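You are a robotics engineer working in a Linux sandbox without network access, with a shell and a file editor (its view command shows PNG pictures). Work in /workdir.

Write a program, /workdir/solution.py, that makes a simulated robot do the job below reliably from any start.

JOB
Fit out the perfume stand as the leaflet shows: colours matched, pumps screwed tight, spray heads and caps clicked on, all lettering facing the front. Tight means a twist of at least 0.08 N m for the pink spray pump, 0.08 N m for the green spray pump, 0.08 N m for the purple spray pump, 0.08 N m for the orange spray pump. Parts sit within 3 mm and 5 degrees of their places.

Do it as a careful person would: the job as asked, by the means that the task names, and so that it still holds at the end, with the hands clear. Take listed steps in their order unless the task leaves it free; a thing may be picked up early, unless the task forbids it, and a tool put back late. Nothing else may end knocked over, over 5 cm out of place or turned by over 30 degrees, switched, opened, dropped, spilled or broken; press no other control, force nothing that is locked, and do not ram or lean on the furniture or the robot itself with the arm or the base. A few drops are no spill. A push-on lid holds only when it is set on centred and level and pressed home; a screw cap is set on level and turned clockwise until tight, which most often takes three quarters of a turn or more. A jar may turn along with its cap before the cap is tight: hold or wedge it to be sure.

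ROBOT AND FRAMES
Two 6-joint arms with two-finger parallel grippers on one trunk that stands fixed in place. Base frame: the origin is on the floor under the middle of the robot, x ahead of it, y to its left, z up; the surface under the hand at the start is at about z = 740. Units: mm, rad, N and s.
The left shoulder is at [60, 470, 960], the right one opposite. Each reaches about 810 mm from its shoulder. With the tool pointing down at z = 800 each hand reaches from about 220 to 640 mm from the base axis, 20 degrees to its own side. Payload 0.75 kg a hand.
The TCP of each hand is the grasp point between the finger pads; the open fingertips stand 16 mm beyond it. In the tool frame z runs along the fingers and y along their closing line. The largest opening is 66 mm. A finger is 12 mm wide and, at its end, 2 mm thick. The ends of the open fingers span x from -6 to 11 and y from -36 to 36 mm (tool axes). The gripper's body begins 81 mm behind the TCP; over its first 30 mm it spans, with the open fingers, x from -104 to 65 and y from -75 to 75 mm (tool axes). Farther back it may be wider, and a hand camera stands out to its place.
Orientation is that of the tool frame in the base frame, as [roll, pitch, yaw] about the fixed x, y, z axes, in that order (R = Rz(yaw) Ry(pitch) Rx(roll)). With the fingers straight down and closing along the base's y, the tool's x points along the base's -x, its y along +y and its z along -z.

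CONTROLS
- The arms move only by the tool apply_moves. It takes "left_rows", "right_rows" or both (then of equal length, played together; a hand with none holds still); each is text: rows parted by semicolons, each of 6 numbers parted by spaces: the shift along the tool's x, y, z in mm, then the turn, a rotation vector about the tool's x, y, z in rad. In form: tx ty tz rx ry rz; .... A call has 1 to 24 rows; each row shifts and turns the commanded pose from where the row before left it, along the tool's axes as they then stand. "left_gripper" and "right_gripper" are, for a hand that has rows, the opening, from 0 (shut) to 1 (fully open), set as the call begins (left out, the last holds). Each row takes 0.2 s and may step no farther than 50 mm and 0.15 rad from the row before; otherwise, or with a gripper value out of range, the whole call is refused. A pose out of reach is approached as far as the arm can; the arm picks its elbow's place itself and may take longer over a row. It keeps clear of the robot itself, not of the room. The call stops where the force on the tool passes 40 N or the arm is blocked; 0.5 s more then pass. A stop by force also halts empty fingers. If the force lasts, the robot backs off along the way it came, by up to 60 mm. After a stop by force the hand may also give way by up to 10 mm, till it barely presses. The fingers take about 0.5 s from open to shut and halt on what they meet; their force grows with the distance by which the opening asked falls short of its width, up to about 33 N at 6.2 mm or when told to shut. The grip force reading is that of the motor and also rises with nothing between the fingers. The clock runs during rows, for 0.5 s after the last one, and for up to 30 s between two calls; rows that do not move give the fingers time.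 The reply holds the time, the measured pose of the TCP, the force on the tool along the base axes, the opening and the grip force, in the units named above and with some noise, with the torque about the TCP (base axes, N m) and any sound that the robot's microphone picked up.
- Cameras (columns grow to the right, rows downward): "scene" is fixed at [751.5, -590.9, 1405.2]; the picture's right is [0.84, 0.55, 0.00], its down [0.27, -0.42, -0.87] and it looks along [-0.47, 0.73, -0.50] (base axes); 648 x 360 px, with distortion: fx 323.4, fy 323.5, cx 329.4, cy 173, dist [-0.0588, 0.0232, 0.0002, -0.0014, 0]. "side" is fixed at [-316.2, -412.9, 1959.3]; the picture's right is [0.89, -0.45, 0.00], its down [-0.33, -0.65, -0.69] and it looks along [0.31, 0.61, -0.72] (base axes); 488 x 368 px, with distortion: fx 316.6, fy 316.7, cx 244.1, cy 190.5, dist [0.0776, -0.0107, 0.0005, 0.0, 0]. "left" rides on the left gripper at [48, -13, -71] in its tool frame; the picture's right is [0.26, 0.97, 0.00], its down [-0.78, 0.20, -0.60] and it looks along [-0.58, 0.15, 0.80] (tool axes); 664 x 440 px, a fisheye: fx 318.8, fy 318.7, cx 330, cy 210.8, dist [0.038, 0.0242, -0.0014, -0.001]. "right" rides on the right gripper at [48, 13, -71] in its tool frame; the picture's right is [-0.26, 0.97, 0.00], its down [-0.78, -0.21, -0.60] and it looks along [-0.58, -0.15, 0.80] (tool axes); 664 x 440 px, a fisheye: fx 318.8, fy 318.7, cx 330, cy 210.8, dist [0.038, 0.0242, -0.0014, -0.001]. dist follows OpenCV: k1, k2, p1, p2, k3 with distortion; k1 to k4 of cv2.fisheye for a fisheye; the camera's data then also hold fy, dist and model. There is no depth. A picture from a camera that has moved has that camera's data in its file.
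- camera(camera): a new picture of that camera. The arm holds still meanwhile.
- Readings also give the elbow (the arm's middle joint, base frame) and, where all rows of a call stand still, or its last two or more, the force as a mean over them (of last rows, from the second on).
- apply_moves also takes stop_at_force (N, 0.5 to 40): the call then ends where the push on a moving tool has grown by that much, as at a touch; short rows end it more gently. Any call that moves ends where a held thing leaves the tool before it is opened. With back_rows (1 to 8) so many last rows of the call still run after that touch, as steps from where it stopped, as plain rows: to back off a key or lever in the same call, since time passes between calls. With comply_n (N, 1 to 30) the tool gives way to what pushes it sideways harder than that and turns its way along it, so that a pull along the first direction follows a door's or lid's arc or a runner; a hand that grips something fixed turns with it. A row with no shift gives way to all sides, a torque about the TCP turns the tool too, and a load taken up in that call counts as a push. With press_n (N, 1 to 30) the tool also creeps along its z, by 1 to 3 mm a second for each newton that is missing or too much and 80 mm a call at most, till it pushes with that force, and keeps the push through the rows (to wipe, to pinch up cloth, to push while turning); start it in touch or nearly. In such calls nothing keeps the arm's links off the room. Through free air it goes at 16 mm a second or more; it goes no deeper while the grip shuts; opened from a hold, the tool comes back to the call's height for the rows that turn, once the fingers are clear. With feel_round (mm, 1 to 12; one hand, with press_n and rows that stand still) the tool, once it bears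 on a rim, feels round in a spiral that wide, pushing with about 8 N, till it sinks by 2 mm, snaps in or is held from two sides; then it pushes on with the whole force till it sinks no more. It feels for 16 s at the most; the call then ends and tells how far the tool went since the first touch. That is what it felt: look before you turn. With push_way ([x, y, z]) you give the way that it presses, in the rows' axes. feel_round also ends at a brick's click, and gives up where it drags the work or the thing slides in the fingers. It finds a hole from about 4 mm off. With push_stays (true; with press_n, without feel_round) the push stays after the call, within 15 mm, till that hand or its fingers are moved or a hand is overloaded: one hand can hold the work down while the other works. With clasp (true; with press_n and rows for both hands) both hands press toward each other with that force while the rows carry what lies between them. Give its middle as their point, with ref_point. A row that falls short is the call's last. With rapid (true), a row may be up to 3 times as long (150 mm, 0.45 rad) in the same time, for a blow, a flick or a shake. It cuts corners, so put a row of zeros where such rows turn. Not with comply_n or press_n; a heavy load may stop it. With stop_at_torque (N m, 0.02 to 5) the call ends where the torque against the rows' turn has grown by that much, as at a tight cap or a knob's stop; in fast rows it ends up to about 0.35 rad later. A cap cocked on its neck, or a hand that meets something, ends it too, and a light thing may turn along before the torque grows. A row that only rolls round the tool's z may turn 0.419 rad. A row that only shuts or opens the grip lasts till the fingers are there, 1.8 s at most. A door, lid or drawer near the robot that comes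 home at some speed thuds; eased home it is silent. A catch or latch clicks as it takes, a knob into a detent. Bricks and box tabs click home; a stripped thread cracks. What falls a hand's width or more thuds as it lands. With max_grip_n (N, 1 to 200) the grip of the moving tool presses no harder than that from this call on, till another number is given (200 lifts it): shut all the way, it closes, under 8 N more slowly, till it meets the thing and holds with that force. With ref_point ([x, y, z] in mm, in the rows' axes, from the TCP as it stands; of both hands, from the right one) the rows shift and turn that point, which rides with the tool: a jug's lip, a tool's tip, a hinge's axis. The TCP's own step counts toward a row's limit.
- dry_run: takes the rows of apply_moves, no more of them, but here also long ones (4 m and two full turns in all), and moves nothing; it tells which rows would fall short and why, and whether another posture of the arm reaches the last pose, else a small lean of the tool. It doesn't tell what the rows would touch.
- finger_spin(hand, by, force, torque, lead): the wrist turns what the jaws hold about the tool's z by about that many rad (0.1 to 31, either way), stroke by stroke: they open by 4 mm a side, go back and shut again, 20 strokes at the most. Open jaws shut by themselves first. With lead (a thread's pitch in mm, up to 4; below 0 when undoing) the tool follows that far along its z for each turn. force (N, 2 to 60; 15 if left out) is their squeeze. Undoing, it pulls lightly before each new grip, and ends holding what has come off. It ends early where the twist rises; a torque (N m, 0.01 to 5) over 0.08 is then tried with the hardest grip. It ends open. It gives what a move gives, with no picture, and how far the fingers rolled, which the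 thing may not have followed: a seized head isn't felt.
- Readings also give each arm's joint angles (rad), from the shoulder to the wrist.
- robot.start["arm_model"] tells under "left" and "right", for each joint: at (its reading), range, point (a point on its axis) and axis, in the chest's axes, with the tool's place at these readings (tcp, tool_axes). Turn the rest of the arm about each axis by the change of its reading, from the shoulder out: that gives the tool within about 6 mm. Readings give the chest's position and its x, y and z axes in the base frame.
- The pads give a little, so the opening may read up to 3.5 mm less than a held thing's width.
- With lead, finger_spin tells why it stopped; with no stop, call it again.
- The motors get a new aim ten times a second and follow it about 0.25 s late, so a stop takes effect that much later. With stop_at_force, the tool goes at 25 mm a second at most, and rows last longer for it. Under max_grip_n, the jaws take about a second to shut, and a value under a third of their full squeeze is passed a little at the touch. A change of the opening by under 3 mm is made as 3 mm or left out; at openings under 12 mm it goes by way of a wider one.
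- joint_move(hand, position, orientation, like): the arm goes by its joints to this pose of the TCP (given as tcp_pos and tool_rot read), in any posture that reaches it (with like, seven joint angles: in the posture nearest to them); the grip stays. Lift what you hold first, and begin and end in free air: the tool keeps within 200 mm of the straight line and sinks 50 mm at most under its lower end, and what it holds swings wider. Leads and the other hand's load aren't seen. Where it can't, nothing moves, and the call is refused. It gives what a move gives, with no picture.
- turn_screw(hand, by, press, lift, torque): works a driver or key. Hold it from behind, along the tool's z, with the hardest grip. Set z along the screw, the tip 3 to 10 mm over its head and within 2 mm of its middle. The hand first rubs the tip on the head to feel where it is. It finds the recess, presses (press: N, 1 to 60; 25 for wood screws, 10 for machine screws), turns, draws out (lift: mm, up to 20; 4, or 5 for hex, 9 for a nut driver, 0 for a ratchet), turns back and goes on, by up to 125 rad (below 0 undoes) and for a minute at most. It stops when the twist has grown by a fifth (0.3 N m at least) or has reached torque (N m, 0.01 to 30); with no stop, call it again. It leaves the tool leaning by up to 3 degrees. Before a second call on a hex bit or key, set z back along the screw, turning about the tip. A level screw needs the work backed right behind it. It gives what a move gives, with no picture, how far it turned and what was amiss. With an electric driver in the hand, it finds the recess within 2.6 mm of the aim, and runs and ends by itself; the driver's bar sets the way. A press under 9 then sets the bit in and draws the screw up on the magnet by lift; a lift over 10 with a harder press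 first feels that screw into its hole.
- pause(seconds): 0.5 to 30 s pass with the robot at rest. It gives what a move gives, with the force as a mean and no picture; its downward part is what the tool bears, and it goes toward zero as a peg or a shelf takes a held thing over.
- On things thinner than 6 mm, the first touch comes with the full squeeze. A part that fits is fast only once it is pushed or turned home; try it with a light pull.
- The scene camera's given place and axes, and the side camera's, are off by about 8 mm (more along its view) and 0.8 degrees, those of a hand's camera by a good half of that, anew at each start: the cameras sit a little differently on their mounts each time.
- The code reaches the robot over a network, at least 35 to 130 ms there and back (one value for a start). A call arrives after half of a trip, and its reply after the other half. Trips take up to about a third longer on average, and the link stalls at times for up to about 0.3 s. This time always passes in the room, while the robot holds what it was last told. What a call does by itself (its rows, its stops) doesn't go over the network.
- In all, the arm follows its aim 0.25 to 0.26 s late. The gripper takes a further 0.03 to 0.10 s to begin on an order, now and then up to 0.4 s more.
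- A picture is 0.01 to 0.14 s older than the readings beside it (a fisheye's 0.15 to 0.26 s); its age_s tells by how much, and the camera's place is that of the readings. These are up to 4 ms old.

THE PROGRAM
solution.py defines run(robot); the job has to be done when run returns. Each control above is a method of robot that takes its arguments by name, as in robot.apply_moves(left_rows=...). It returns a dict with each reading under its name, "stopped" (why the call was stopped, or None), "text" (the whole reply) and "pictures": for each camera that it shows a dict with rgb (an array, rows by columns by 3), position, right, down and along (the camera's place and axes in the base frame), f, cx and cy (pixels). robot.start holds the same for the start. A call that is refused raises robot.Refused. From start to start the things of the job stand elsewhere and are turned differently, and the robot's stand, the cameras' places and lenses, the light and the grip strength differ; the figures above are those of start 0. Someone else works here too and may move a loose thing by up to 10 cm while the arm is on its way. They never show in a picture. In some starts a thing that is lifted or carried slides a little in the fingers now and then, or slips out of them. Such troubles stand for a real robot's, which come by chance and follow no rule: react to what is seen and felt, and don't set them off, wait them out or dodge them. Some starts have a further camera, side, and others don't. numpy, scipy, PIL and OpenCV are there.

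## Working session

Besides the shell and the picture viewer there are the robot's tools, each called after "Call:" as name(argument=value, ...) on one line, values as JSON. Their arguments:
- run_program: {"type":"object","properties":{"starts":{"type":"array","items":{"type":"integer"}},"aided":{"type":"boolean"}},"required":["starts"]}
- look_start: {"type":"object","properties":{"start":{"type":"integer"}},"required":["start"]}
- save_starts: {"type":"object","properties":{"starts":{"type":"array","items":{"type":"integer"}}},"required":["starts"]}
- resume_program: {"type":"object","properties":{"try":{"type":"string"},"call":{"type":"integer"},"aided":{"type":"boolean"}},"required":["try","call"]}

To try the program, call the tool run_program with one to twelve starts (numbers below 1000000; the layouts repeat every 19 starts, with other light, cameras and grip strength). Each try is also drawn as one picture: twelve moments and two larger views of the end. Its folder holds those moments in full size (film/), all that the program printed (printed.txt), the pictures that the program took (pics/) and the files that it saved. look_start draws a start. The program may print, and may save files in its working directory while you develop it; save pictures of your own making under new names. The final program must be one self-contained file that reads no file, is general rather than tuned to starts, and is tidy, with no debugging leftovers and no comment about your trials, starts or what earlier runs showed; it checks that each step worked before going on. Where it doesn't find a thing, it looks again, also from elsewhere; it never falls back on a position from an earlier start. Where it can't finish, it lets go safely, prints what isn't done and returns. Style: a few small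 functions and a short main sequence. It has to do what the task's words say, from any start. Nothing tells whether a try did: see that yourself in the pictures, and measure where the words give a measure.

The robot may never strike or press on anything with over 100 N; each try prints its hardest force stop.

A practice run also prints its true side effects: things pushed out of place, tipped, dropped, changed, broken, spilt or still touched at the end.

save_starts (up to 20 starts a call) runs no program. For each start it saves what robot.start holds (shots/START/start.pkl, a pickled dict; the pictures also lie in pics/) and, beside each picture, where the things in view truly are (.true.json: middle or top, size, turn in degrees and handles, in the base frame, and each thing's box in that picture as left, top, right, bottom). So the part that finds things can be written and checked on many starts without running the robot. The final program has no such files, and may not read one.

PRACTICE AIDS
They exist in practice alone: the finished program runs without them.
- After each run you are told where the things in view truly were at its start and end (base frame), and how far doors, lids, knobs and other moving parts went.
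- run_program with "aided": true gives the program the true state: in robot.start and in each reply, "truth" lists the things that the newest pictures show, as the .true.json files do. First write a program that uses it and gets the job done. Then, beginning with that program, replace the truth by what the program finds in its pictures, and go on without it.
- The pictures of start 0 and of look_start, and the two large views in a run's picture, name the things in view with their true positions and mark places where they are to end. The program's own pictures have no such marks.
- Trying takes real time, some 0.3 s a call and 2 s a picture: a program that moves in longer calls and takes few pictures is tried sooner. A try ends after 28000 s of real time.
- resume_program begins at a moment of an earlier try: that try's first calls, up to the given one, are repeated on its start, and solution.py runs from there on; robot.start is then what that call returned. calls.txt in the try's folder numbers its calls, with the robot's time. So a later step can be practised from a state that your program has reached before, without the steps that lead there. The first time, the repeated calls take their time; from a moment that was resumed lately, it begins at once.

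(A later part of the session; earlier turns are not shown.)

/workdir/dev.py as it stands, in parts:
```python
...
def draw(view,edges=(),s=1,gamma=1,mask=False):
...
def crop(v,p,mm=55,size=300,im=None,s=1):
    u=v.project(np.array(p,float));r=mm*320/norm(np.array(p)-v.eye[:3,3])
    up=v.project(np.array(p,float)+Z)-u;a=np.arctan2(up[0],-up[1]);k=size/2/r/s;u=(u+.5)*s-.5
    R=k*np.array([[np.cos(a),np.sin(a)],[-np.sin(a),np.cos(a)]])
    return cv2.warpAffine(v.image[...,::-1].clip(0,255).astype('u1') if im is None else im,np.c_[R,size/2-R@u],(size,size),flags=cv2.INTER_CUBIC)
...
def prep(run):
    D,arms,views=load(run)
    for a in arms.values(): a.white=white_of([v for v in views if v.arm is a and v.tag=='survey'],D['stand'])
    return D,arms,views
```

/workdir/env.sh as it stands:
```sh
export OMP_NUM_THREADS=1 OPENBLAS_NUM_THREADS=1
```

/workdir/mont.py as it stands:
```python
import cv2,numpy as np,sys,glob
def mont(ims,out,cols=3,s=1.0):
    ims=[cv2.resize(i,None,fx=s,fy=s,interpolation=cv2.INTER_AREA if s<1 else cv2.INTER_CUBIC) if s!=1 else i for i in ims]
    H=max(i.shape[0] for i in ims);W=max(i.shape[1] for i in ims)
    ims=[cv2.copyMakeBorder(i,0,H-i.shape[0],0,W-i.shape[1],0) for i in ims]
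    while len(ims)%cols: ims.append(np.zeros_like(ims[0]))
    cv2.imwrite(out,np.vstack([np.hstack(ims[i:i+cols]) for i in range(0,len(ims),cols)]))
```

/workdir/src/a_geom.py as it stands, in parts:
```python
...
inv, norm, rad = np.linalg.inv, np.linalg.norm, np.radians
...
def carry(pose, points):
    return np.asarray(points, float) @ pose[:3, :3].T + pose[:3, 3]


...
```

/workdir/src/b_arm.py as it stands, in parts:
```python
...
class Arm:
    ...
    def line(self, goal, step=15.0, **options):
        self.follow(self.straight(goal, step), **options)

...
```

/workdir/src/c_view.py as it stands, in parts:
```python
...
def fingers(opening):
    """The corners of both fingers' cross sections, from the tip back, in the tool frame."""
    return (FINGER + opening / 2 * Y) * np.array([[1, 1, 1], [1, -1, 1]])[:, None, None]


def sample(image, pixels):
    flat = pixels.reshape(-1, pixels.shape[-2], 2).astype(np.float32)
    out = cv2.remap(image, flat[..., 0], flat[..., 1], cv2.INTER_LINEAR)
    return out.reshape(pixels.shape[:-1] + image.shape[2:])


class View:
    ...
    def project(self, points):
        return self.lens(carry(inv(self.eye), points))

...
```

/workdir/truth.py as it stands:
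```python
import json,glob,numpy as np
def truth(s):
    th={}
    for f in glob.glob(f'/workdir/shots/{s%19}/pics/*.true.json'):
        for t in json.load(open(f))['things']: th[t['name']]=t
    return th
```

View /workdir/v/a.png

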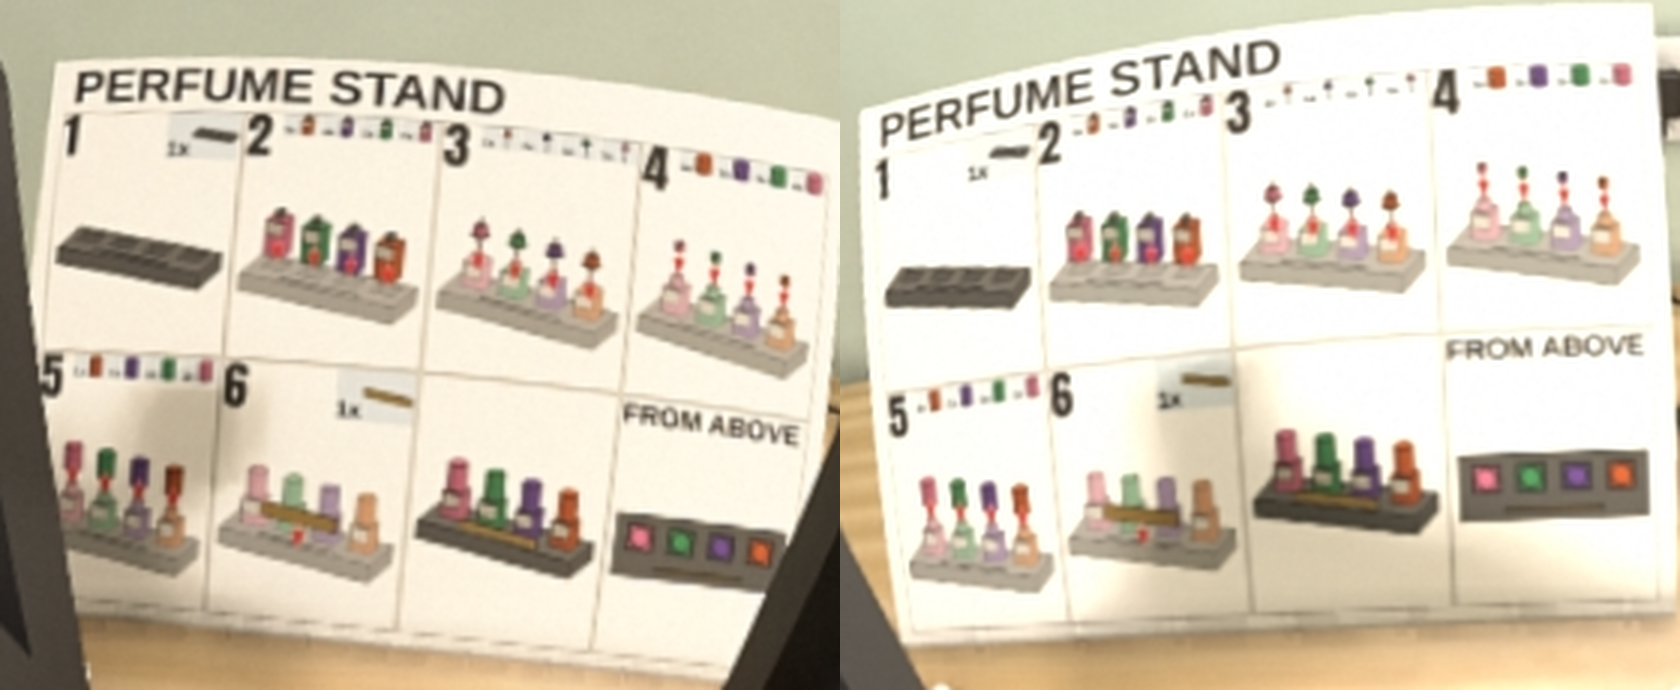

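```bash
cd /workdir && . env.sh; cat > t17.py <<'E'
from dev import *
D,arms,views=prep('012_start12')
out=[]
for v,d in zip(views,D['views']):
    if d['tag']!='finger':continue
    T=d['other'];im=draw(v,s=3,gamma=.5)
    F=fingers(d['other_opening'])
    for fi in F:
        for k in range(4):
            pts=np.vstack([np.linspace(a,b,6) for a,b in zip(fi[:-1,k],fi[1:,k])])
            cv2.polylines(im,[((v.project(carry(T,pts))+.5)*3).astype(np.int32)],False,(0,255,0),1)
    c=carry(T,-30*Z)
    out.append(crop(v,c,75,700,im,3));print(d['other_opening'],carry(inv(T),v.eye[:3,3]))
cv2.imwrite('v/a.png',np.hstack(out))
E
timeout 100 python t17.py
```

```text
9.2 [  52.68  212.06 -158.95]
9.2 [-212.67   57.48 -131.64]
9.2 [-186.84 -113.14 -140.48]
```

View /workdir/v/a.png

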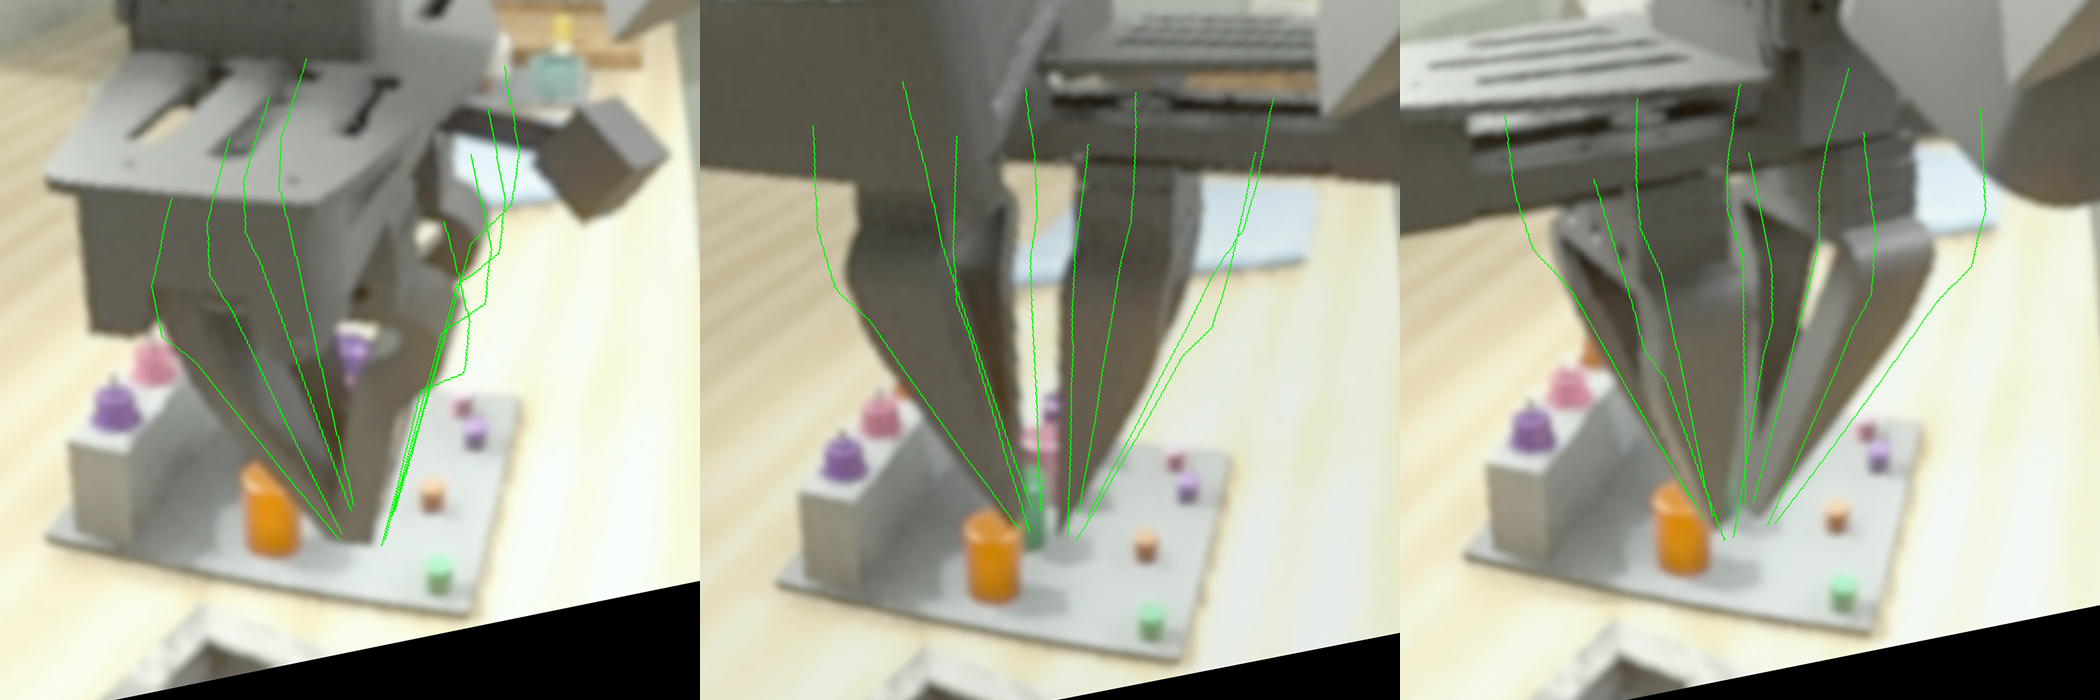

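```bash
cd /workdir && . env.sh; cat > t17.py <<'E'
from dev import *
D,arms,views=prep('012_start12')
out=[]
vs=[(v,d) for v,d in zip(views,D['views']) if d['tag']=='finger']
def plane(v,T,ax,val,rng):
    g=np.zeros((500,500,3));a=np.linspace(-50,50,500);z=np.linspace(-80,20,500)
    g[...,2]=z[:,None];g[...,1-ax]=a[None];g[...,ax]=val
    im=sample(v.image,v.project(carry(T,g)));im=(255*(im/255)**.5).clip(0,255).astype('u1')[...,::-1].copy()
    for t in range(0,500,50): cv2.line(im,(t,0),(t,499),(0,0,255) if t==250 else (0,200,0),1);cv2.line(im,(0,t),(499,t),(0,0,255) if t==400 else (0,200,0),1)
    return im
v,d=vs[1];out+=[plane(v,d['other'],0,x,0) for x in(-18,0,18)]
v,d=vs[0];out+=[plane(v,d['other'],1,y,0) for y in(5,15,25)]
cv2.imwrite('v/a.png',np.vstack([np.hstack(out[:3]),np.hstack(out[3:])]))
E
timeout 100 python t17.py
```

```text
(no output)
```

View /workdir/v/a.png

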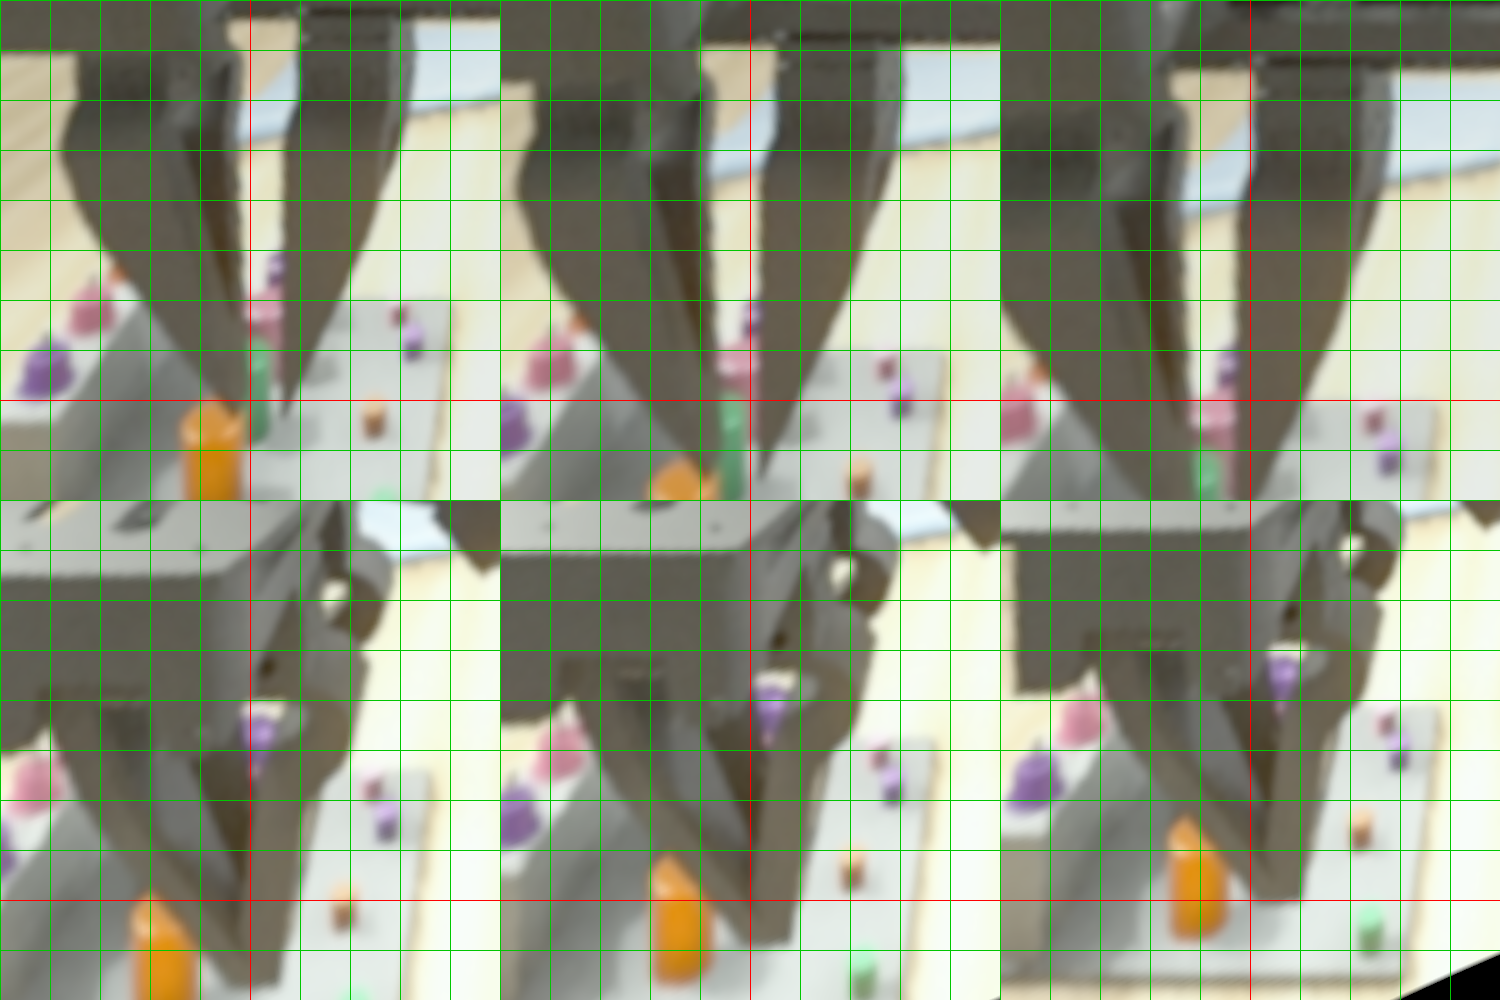

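```bash
cd /workdir && wc -l src/*.py exp/*.py *.py && cat src/a_geom.py src/b_arm.py
```

```text
    81 src/a_geom.py
   169 src/b_arm.py
   153 src/c_view.py
   108 src/d_stand.py
   110 src/e_parts.py
   117 src/g_plan.py
   115 src/h_bench.py
    26 exp/aid.py
    18 exp/common.py
    41 exp/e1.py
    26 exp/e2.py
    12 exp/e3.py
   103 exp/e4.py
   145 exp/e5.py
    29 exp/e6.py
    16 exp/e7.py
    12 exp/e8.py
    43 exp/survey0.py
    26 base0.py
    60 base1.py
    40 dev.py
    17 dims.py
    39 err.py
    24 fake.py
    41 fingerfit.py
    30 geo.py
    19 kin.py
     9 lay.py
     7 mont.py
    83 sfit.py
   883 solution.py
    10 t1.py
     9 t10.py
    14 t11.py
    21 t12.py
    26 t13.py
    10 t14.py
    14 t15.py
     9 t16.py
    13 t17.py
    14 t2.py
     9 t3.py
    27 t4.py
    14 t5.py
    11 t6.py
    41 t7.py
    24 t8.py
    17 t9.py
    13 top.py
     6 truth.py
  2904 total
"""Fits out the perfume stand: bottles, pumps, spray heads, caps and the name plate."""
import collections
import copy
import itertools

import cv2
import numpy as np
from scipy.spatial.transform import Rotation

inv, norm, rad = np.linalg.inv, np.linalg.norm, np.radians
X, Y, Z = np.eye(3)


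# ---------------------------------------------------------------- geometry

def frame(turn=(0, 0, 0), at=(0, 0, 0)):
    """A 4 x 4 pose from a rotation (vector or matrix) and a position."""
    turn, pose = np.asarray(turn, float), np.eye(4)
    pose[:3, :3] = turn if turn.ndim == 2 else cv2.Rodrigues(turn)[0]
    pose[:3, 3] = at
    return pose


def shift(x=0, y=0, z=0):
    return frame(at=(x, y, z))


def turn_of(pose):
    return Rotation.from_matrix(pose[:3, :3]).as_rotvec()


def carry(pose, points):
    return np.asarray(points, float) @ pose[:3, :3].T + pose[:3, 3]


def unit(v):
    return v / (norm(v, axis=-1, keepdims=True) + 1e-12)


def wrap(angle):
    return (angle + np.pi) % (2 * np.pi) - np.pi


def yaw_of(pose):
    return np.arctan2(pose[1, 0], pose[0, 0])


def between(a, b, share):
    """The pose that lies this share of the way from a to b."""
    pose = a @ frame(share * turn_of(inv(a) @ b))
    pose[:3, 3] = a[:3, 3] + share * (b[:3, 3] - a[:3, 3])
    return pose


# ---------------------------------------------------------------- arm kinematics

UPPER, CRANK, FOREARM, HAND = 300.0, 59.55, 300.0, 199.8
LOWEST = np.array([-2.9, -1.7, 0.3, -2.9, 0.2, -2.95])
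HIGHEST = np.array([2.9, 1.17, 3.0, 2.9, 2.12, 2.95])


def forward(shoulder, q):
    return (frame(q[0] * Z, shoulder) @ frame(q[1] * Y) @ frame(q[2] * Y, (CRANK, 0, UPPER))
            @ frame(q[3] * Z) @ frame(q[4] * Y, (0, 0, FOREARM)) @ frame(q[5] * Z) @ shift(z=HAND))


def inverse(shoulder, poses):
    """Joint angles (elbow up, wrist bent down) for one or many tool poses; NaN where out of reach."""
    axes = poses[..., :3, :3]
    x, y, z = np.moveaxis(poses[..., :3, 3] - HAND * axes[..., 2] - shoulder, -1, 0)
    out, link, crank = np.hypot(x, y), np.hypot(UPPER, CRANK), np.arctan2(CRANK, UPPER)
    with np.errstate(invalid='ignore'):
        bend = np.arccos((out ** 2 + z ** 2 - link ** 2 - FOREARM ** 2) / (2 * link * FOREARM))
    waist = np.arctan2(y, x)
    lean = np.arctan2(out, z) - np.arctan2(FOREARM * np.sin(bend), link + FOREARM * np.cos(bend))
    cw, sw, cp, sp = np.cos(waist), np.sin(waist), np.cos(lean + bend), np.sin(lean + bend)
    forearm = np.stack([np.stack([cw * cp, sw * cp, -sp], -1), np.stack([-sw, cw, 0 * cw], -1),
                        np.stack([cw * sp, sw * sp, cp], -1)], -2)
    w = forearm @ axes
    return np.stack([waist, lean - crank, bend + crank, np.arctan2(w[..., 1, 2], w[..., 0, 2]),
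                     np.arccos(np.clip(w[..., 2, 2], -1, 1)), np.arctan2(w[..., 2, 1], -w[..., 2, 0])], -1)


# ---------------------------------------------------------------- one arm

OPEN = 66.0
FRICTION = np.array([3.0, 18.5, 8.0, 4.0, 4.5, 4.0]) / 1000
STIFFNESS = np.array([43, 265, 227, 78, 37, 10.4]) * 1000
STILL = '0 0 0 0 0 0'


class Trouble(Exception):
    """A step did not work out."""


class NoWay(Trouble):
    """No free path was found, and nothing has moved."""


class Blocked(Trouble):
    """The hand was kept from a place."""


def within_limits(q, margin=0.0):
    return ((q > LOWEST + margin) & (q < HIGHEST - margin)).all(-1)


def read_pose(reply, side):
    return frame(Rotation.from_euler('xyz', reply[side + '_tool_rot']).as_matrix(), reply[side + '_tcp_pos'])


def joint_path(stops):
    """Joint angles, one set for each row, that lead through the stops."""
    path = []
    for start, end in zip(stops, stops[1:]):
        count = int(np.ceil(max(abs(end - start) / [0.07, 0.06, 0.08, 0.12, 0.12, 0.13]) - 1e-6))
        path += [start + (end - start) * (i + 1) / count for i in range(count)]
    return np.array(path or stops[-1:])


class Arm:
    """Moves a hand in true coordinates. Its errors are those of the joints, the base, the camera and the lens."""

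    def __init__(self, robot, side):
        start = robot.start
        self.robot, self.side, self.sign = robot, side, 1 if side == 'left' else -1
        self.shoulder = np.add(start['chest position'], start['arm_model'][side]['point'][1])
        picture = start['pictures'][side]
        axes = Rotation.from_matrix(np.column_stack([picture[k] for k in ('right', 'down', 'along')]))
        self.drawn_mount = inv(read_pose(start, side)) @ frame(axes.as_matrix(), picture['position'])
        self.errors, self.white = np.zeros(16), np.ones(3)
        self.note(start)
        self.aim, self.slack = self.joints, np.zeros(6)

    def note(self, reply):
        self.reply = reply
        self.joints = inverse(self.shoulder, read_pose(reply, self.side))
        self.opening = reply[self.side + '_opening']

    def tool(self, joints=None, errors=None):
        errors = self.errors if errors is None else errors
        return forward(self.shoulder + errors[6:9], (self.joints if joints is None else joints) + errors[:6])

    def mount(self, errors=None):
        errors = self.errors if errors is None else errors
        return self.drawn_mount @ frame(errors[12:15], errors[9:12])

    def solve(self, poses):
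        return inverse(self.shoulder + self.errors[6:9], poses) - self.errors[:6]

    def reaches(self, poses, margin=0.0):
        return within_limits(self.solve(poses), margin)

    def lag(self, joints):
        """How far each joint's aim must lead it to overcome friction, and the sag under gravity."""
        spread = (norm(carry(self.tool(joints), -100 * Z)[:2] - self.shoulder[:2]) - 450) / 100
        shoulder = np.eye(6)[1] * spread / 1000
        return FRICTION + 3.4 * shoulder, -4.5 * shoulder

    def preload(self, joints, force):
        """How far each joint's aim must lead it for the fingertips to push down with this force."""
        heights = [carry(self.tool(joints + 1e-4 * nudge), 10 * Z)[2] for nudge in np.eye(7, 6)]
        return force * (heights[6] - np.array(heights[:6])) / 1e-4 / STIFFNESS

    def send(self, aims, rest=0, **options):
        """Sets the joints' aims one after the other, as rows."""
        pose, rows = forward(self.shoulder, self.aim), []
        for self.aim in aims:
            goal = forward(self.shoulder, self.aim)
            count = int(max(norm(goal[:3, 3] - pose[:3, 3]) / 48, norm(turn_of(inv(pose) @ goal)) / 0.145)) + 1
            for left in range(count, 0, -1):
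                step = inv(pose) @ between(pose, goal, 1 / left)
                rows.append(' '.join('%.5f' % v for v in (*step[:3, 3], *turn_of(step))))
                pose = pose @ step
        rows += [STILL] * rest
        for first in range(0, len(rows), 24):
            self.note(self.robot.apply_moves(**{self.side + '_rows': ';'.join(rows[first:first + 24])}, **options))
            if self.reply['stopped']:
                self.aim, self.slack = self.joints, np.zeros(6)
                break
        return self.reply['stopped']

    def lead(self, path):
        """The aims that take the joints along a path against their friction."""
        last, aims = self.joints, []
        for q in path:
            moves = abs(q - last) > 0.0008
            self.slack, last = np.where(moves, np.sign(q - last), self.slack), np.where(moves, q, last)
            band, sag = self.lag(q)
            aims.append(last + sag + self.slack * band)
        return aims

    def follow(self, path, rest=0, **options):
        """Runs through joint angles in free air, and learns from where the joints come to rest."""
        begin = self.joints
        if self.send(self.lead(path), rest, **options):
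            raise Trouble('the %s arm was stopped on its way' % self.side)
        band, sag = self.lag(self.joints)
        stuck = abs(self.joints - begin) < 0.002
        self.slack = np.where(stuck, np.clip((self.aim - self.joints - sag) / band, -1, 1), self.slack)
        self.aim = self.joints + sag + self.slack * band

    def straight(self, goal, step):
        here = self.tool()
        count = int(max(norm(goal[:3, 3] - here[:3, 3]) / step, norm(turn_of(inv(here) @ goal)) / 0.1)) + 1
        path = self.solve(np.array([between(here, goal, (i + 1) / count) for i in range(count)]))
        if not within_limits(path, -0.06).all():
            raise Trouble('the %s hand cannot reach there' % self.side)
        return path

    def line(self, goal, step=15.0, **options):
        self.follow(self.straight(goal, step), **options)

    def miss(self, goal, point, joints=None):
        """How far a point of the tool is from its goal in x and y, and the tool's turn about the vertical."""
        tool = self.tool(joints)
        return np.r_[(carry(goal, point) - carry(tool, point))[:2], 40 * turn_of(goal @ inv(tool))[2]]

    def trim(self, goal, point, tolerance):
        """Bends only the wrist, which has little friction, until a point of the tool is over its goal."""
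        for _ in range(4):
            miss = self.miss(goal, point)
            if norm(miss) < tolerance or norm(miss) > 8:
                break
            slopes = np.array([miss - self.miss(goal, point, self.joints + 1e-4 * nudge) for nudge in np.eye(6)[3:]]) / 1e-4
            self.follow([self.joints + np.r_[0, 0, 0, np.linalg.solve(slopes @ slopes.T + 20 * np.eye(3), slopes @ miss)]])
        if norm(self.miss(goal, point)) > 2:
            raise Blocked('the %s hand did not get to its place' % self.side)

    def descend(self, goal, point, tolerance, last=6.0):
        """Comes straight down to a pose. The last stretch is exact, since no large joint reverses in it."""
        self.line(shift(z=last) @ goal, 10)
        self.trim(goal, point, 1.5)
        self.line(goal, 3)
        self.trim(goal, point, tolerance)

    def push(self, goal, force, step=3.0):
        """Goes down towards a pose and ends with a downward force. Gives the height that is left."""
        aims = self.lead(self.straight(shift(z=min(self.tool()[2, 3] - goal[2, 3] - 1, 0)) @ goal, step))
        self.send(aims + [aims[-1] + self.preload(self.joints, share * force)
                          for share in np.linspace(0, 1, int(force / 4) + 2)[1:]], 1)
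        return self.tool()[2, 3] - goal[2, 3]

    def relax(self):
        """Takes the load off the joints without moving them."""
        self.slack = np.zeros(6)
        self.send(np.linspace(self.aim, self.joints + self.lag(self.joints)[1], 3)[1:])

    def grip(self, width, rest=3, **options):
        self.send([], rest, **{self.side + '_gripper': min(width / OPEN, 1)}, **options)
```

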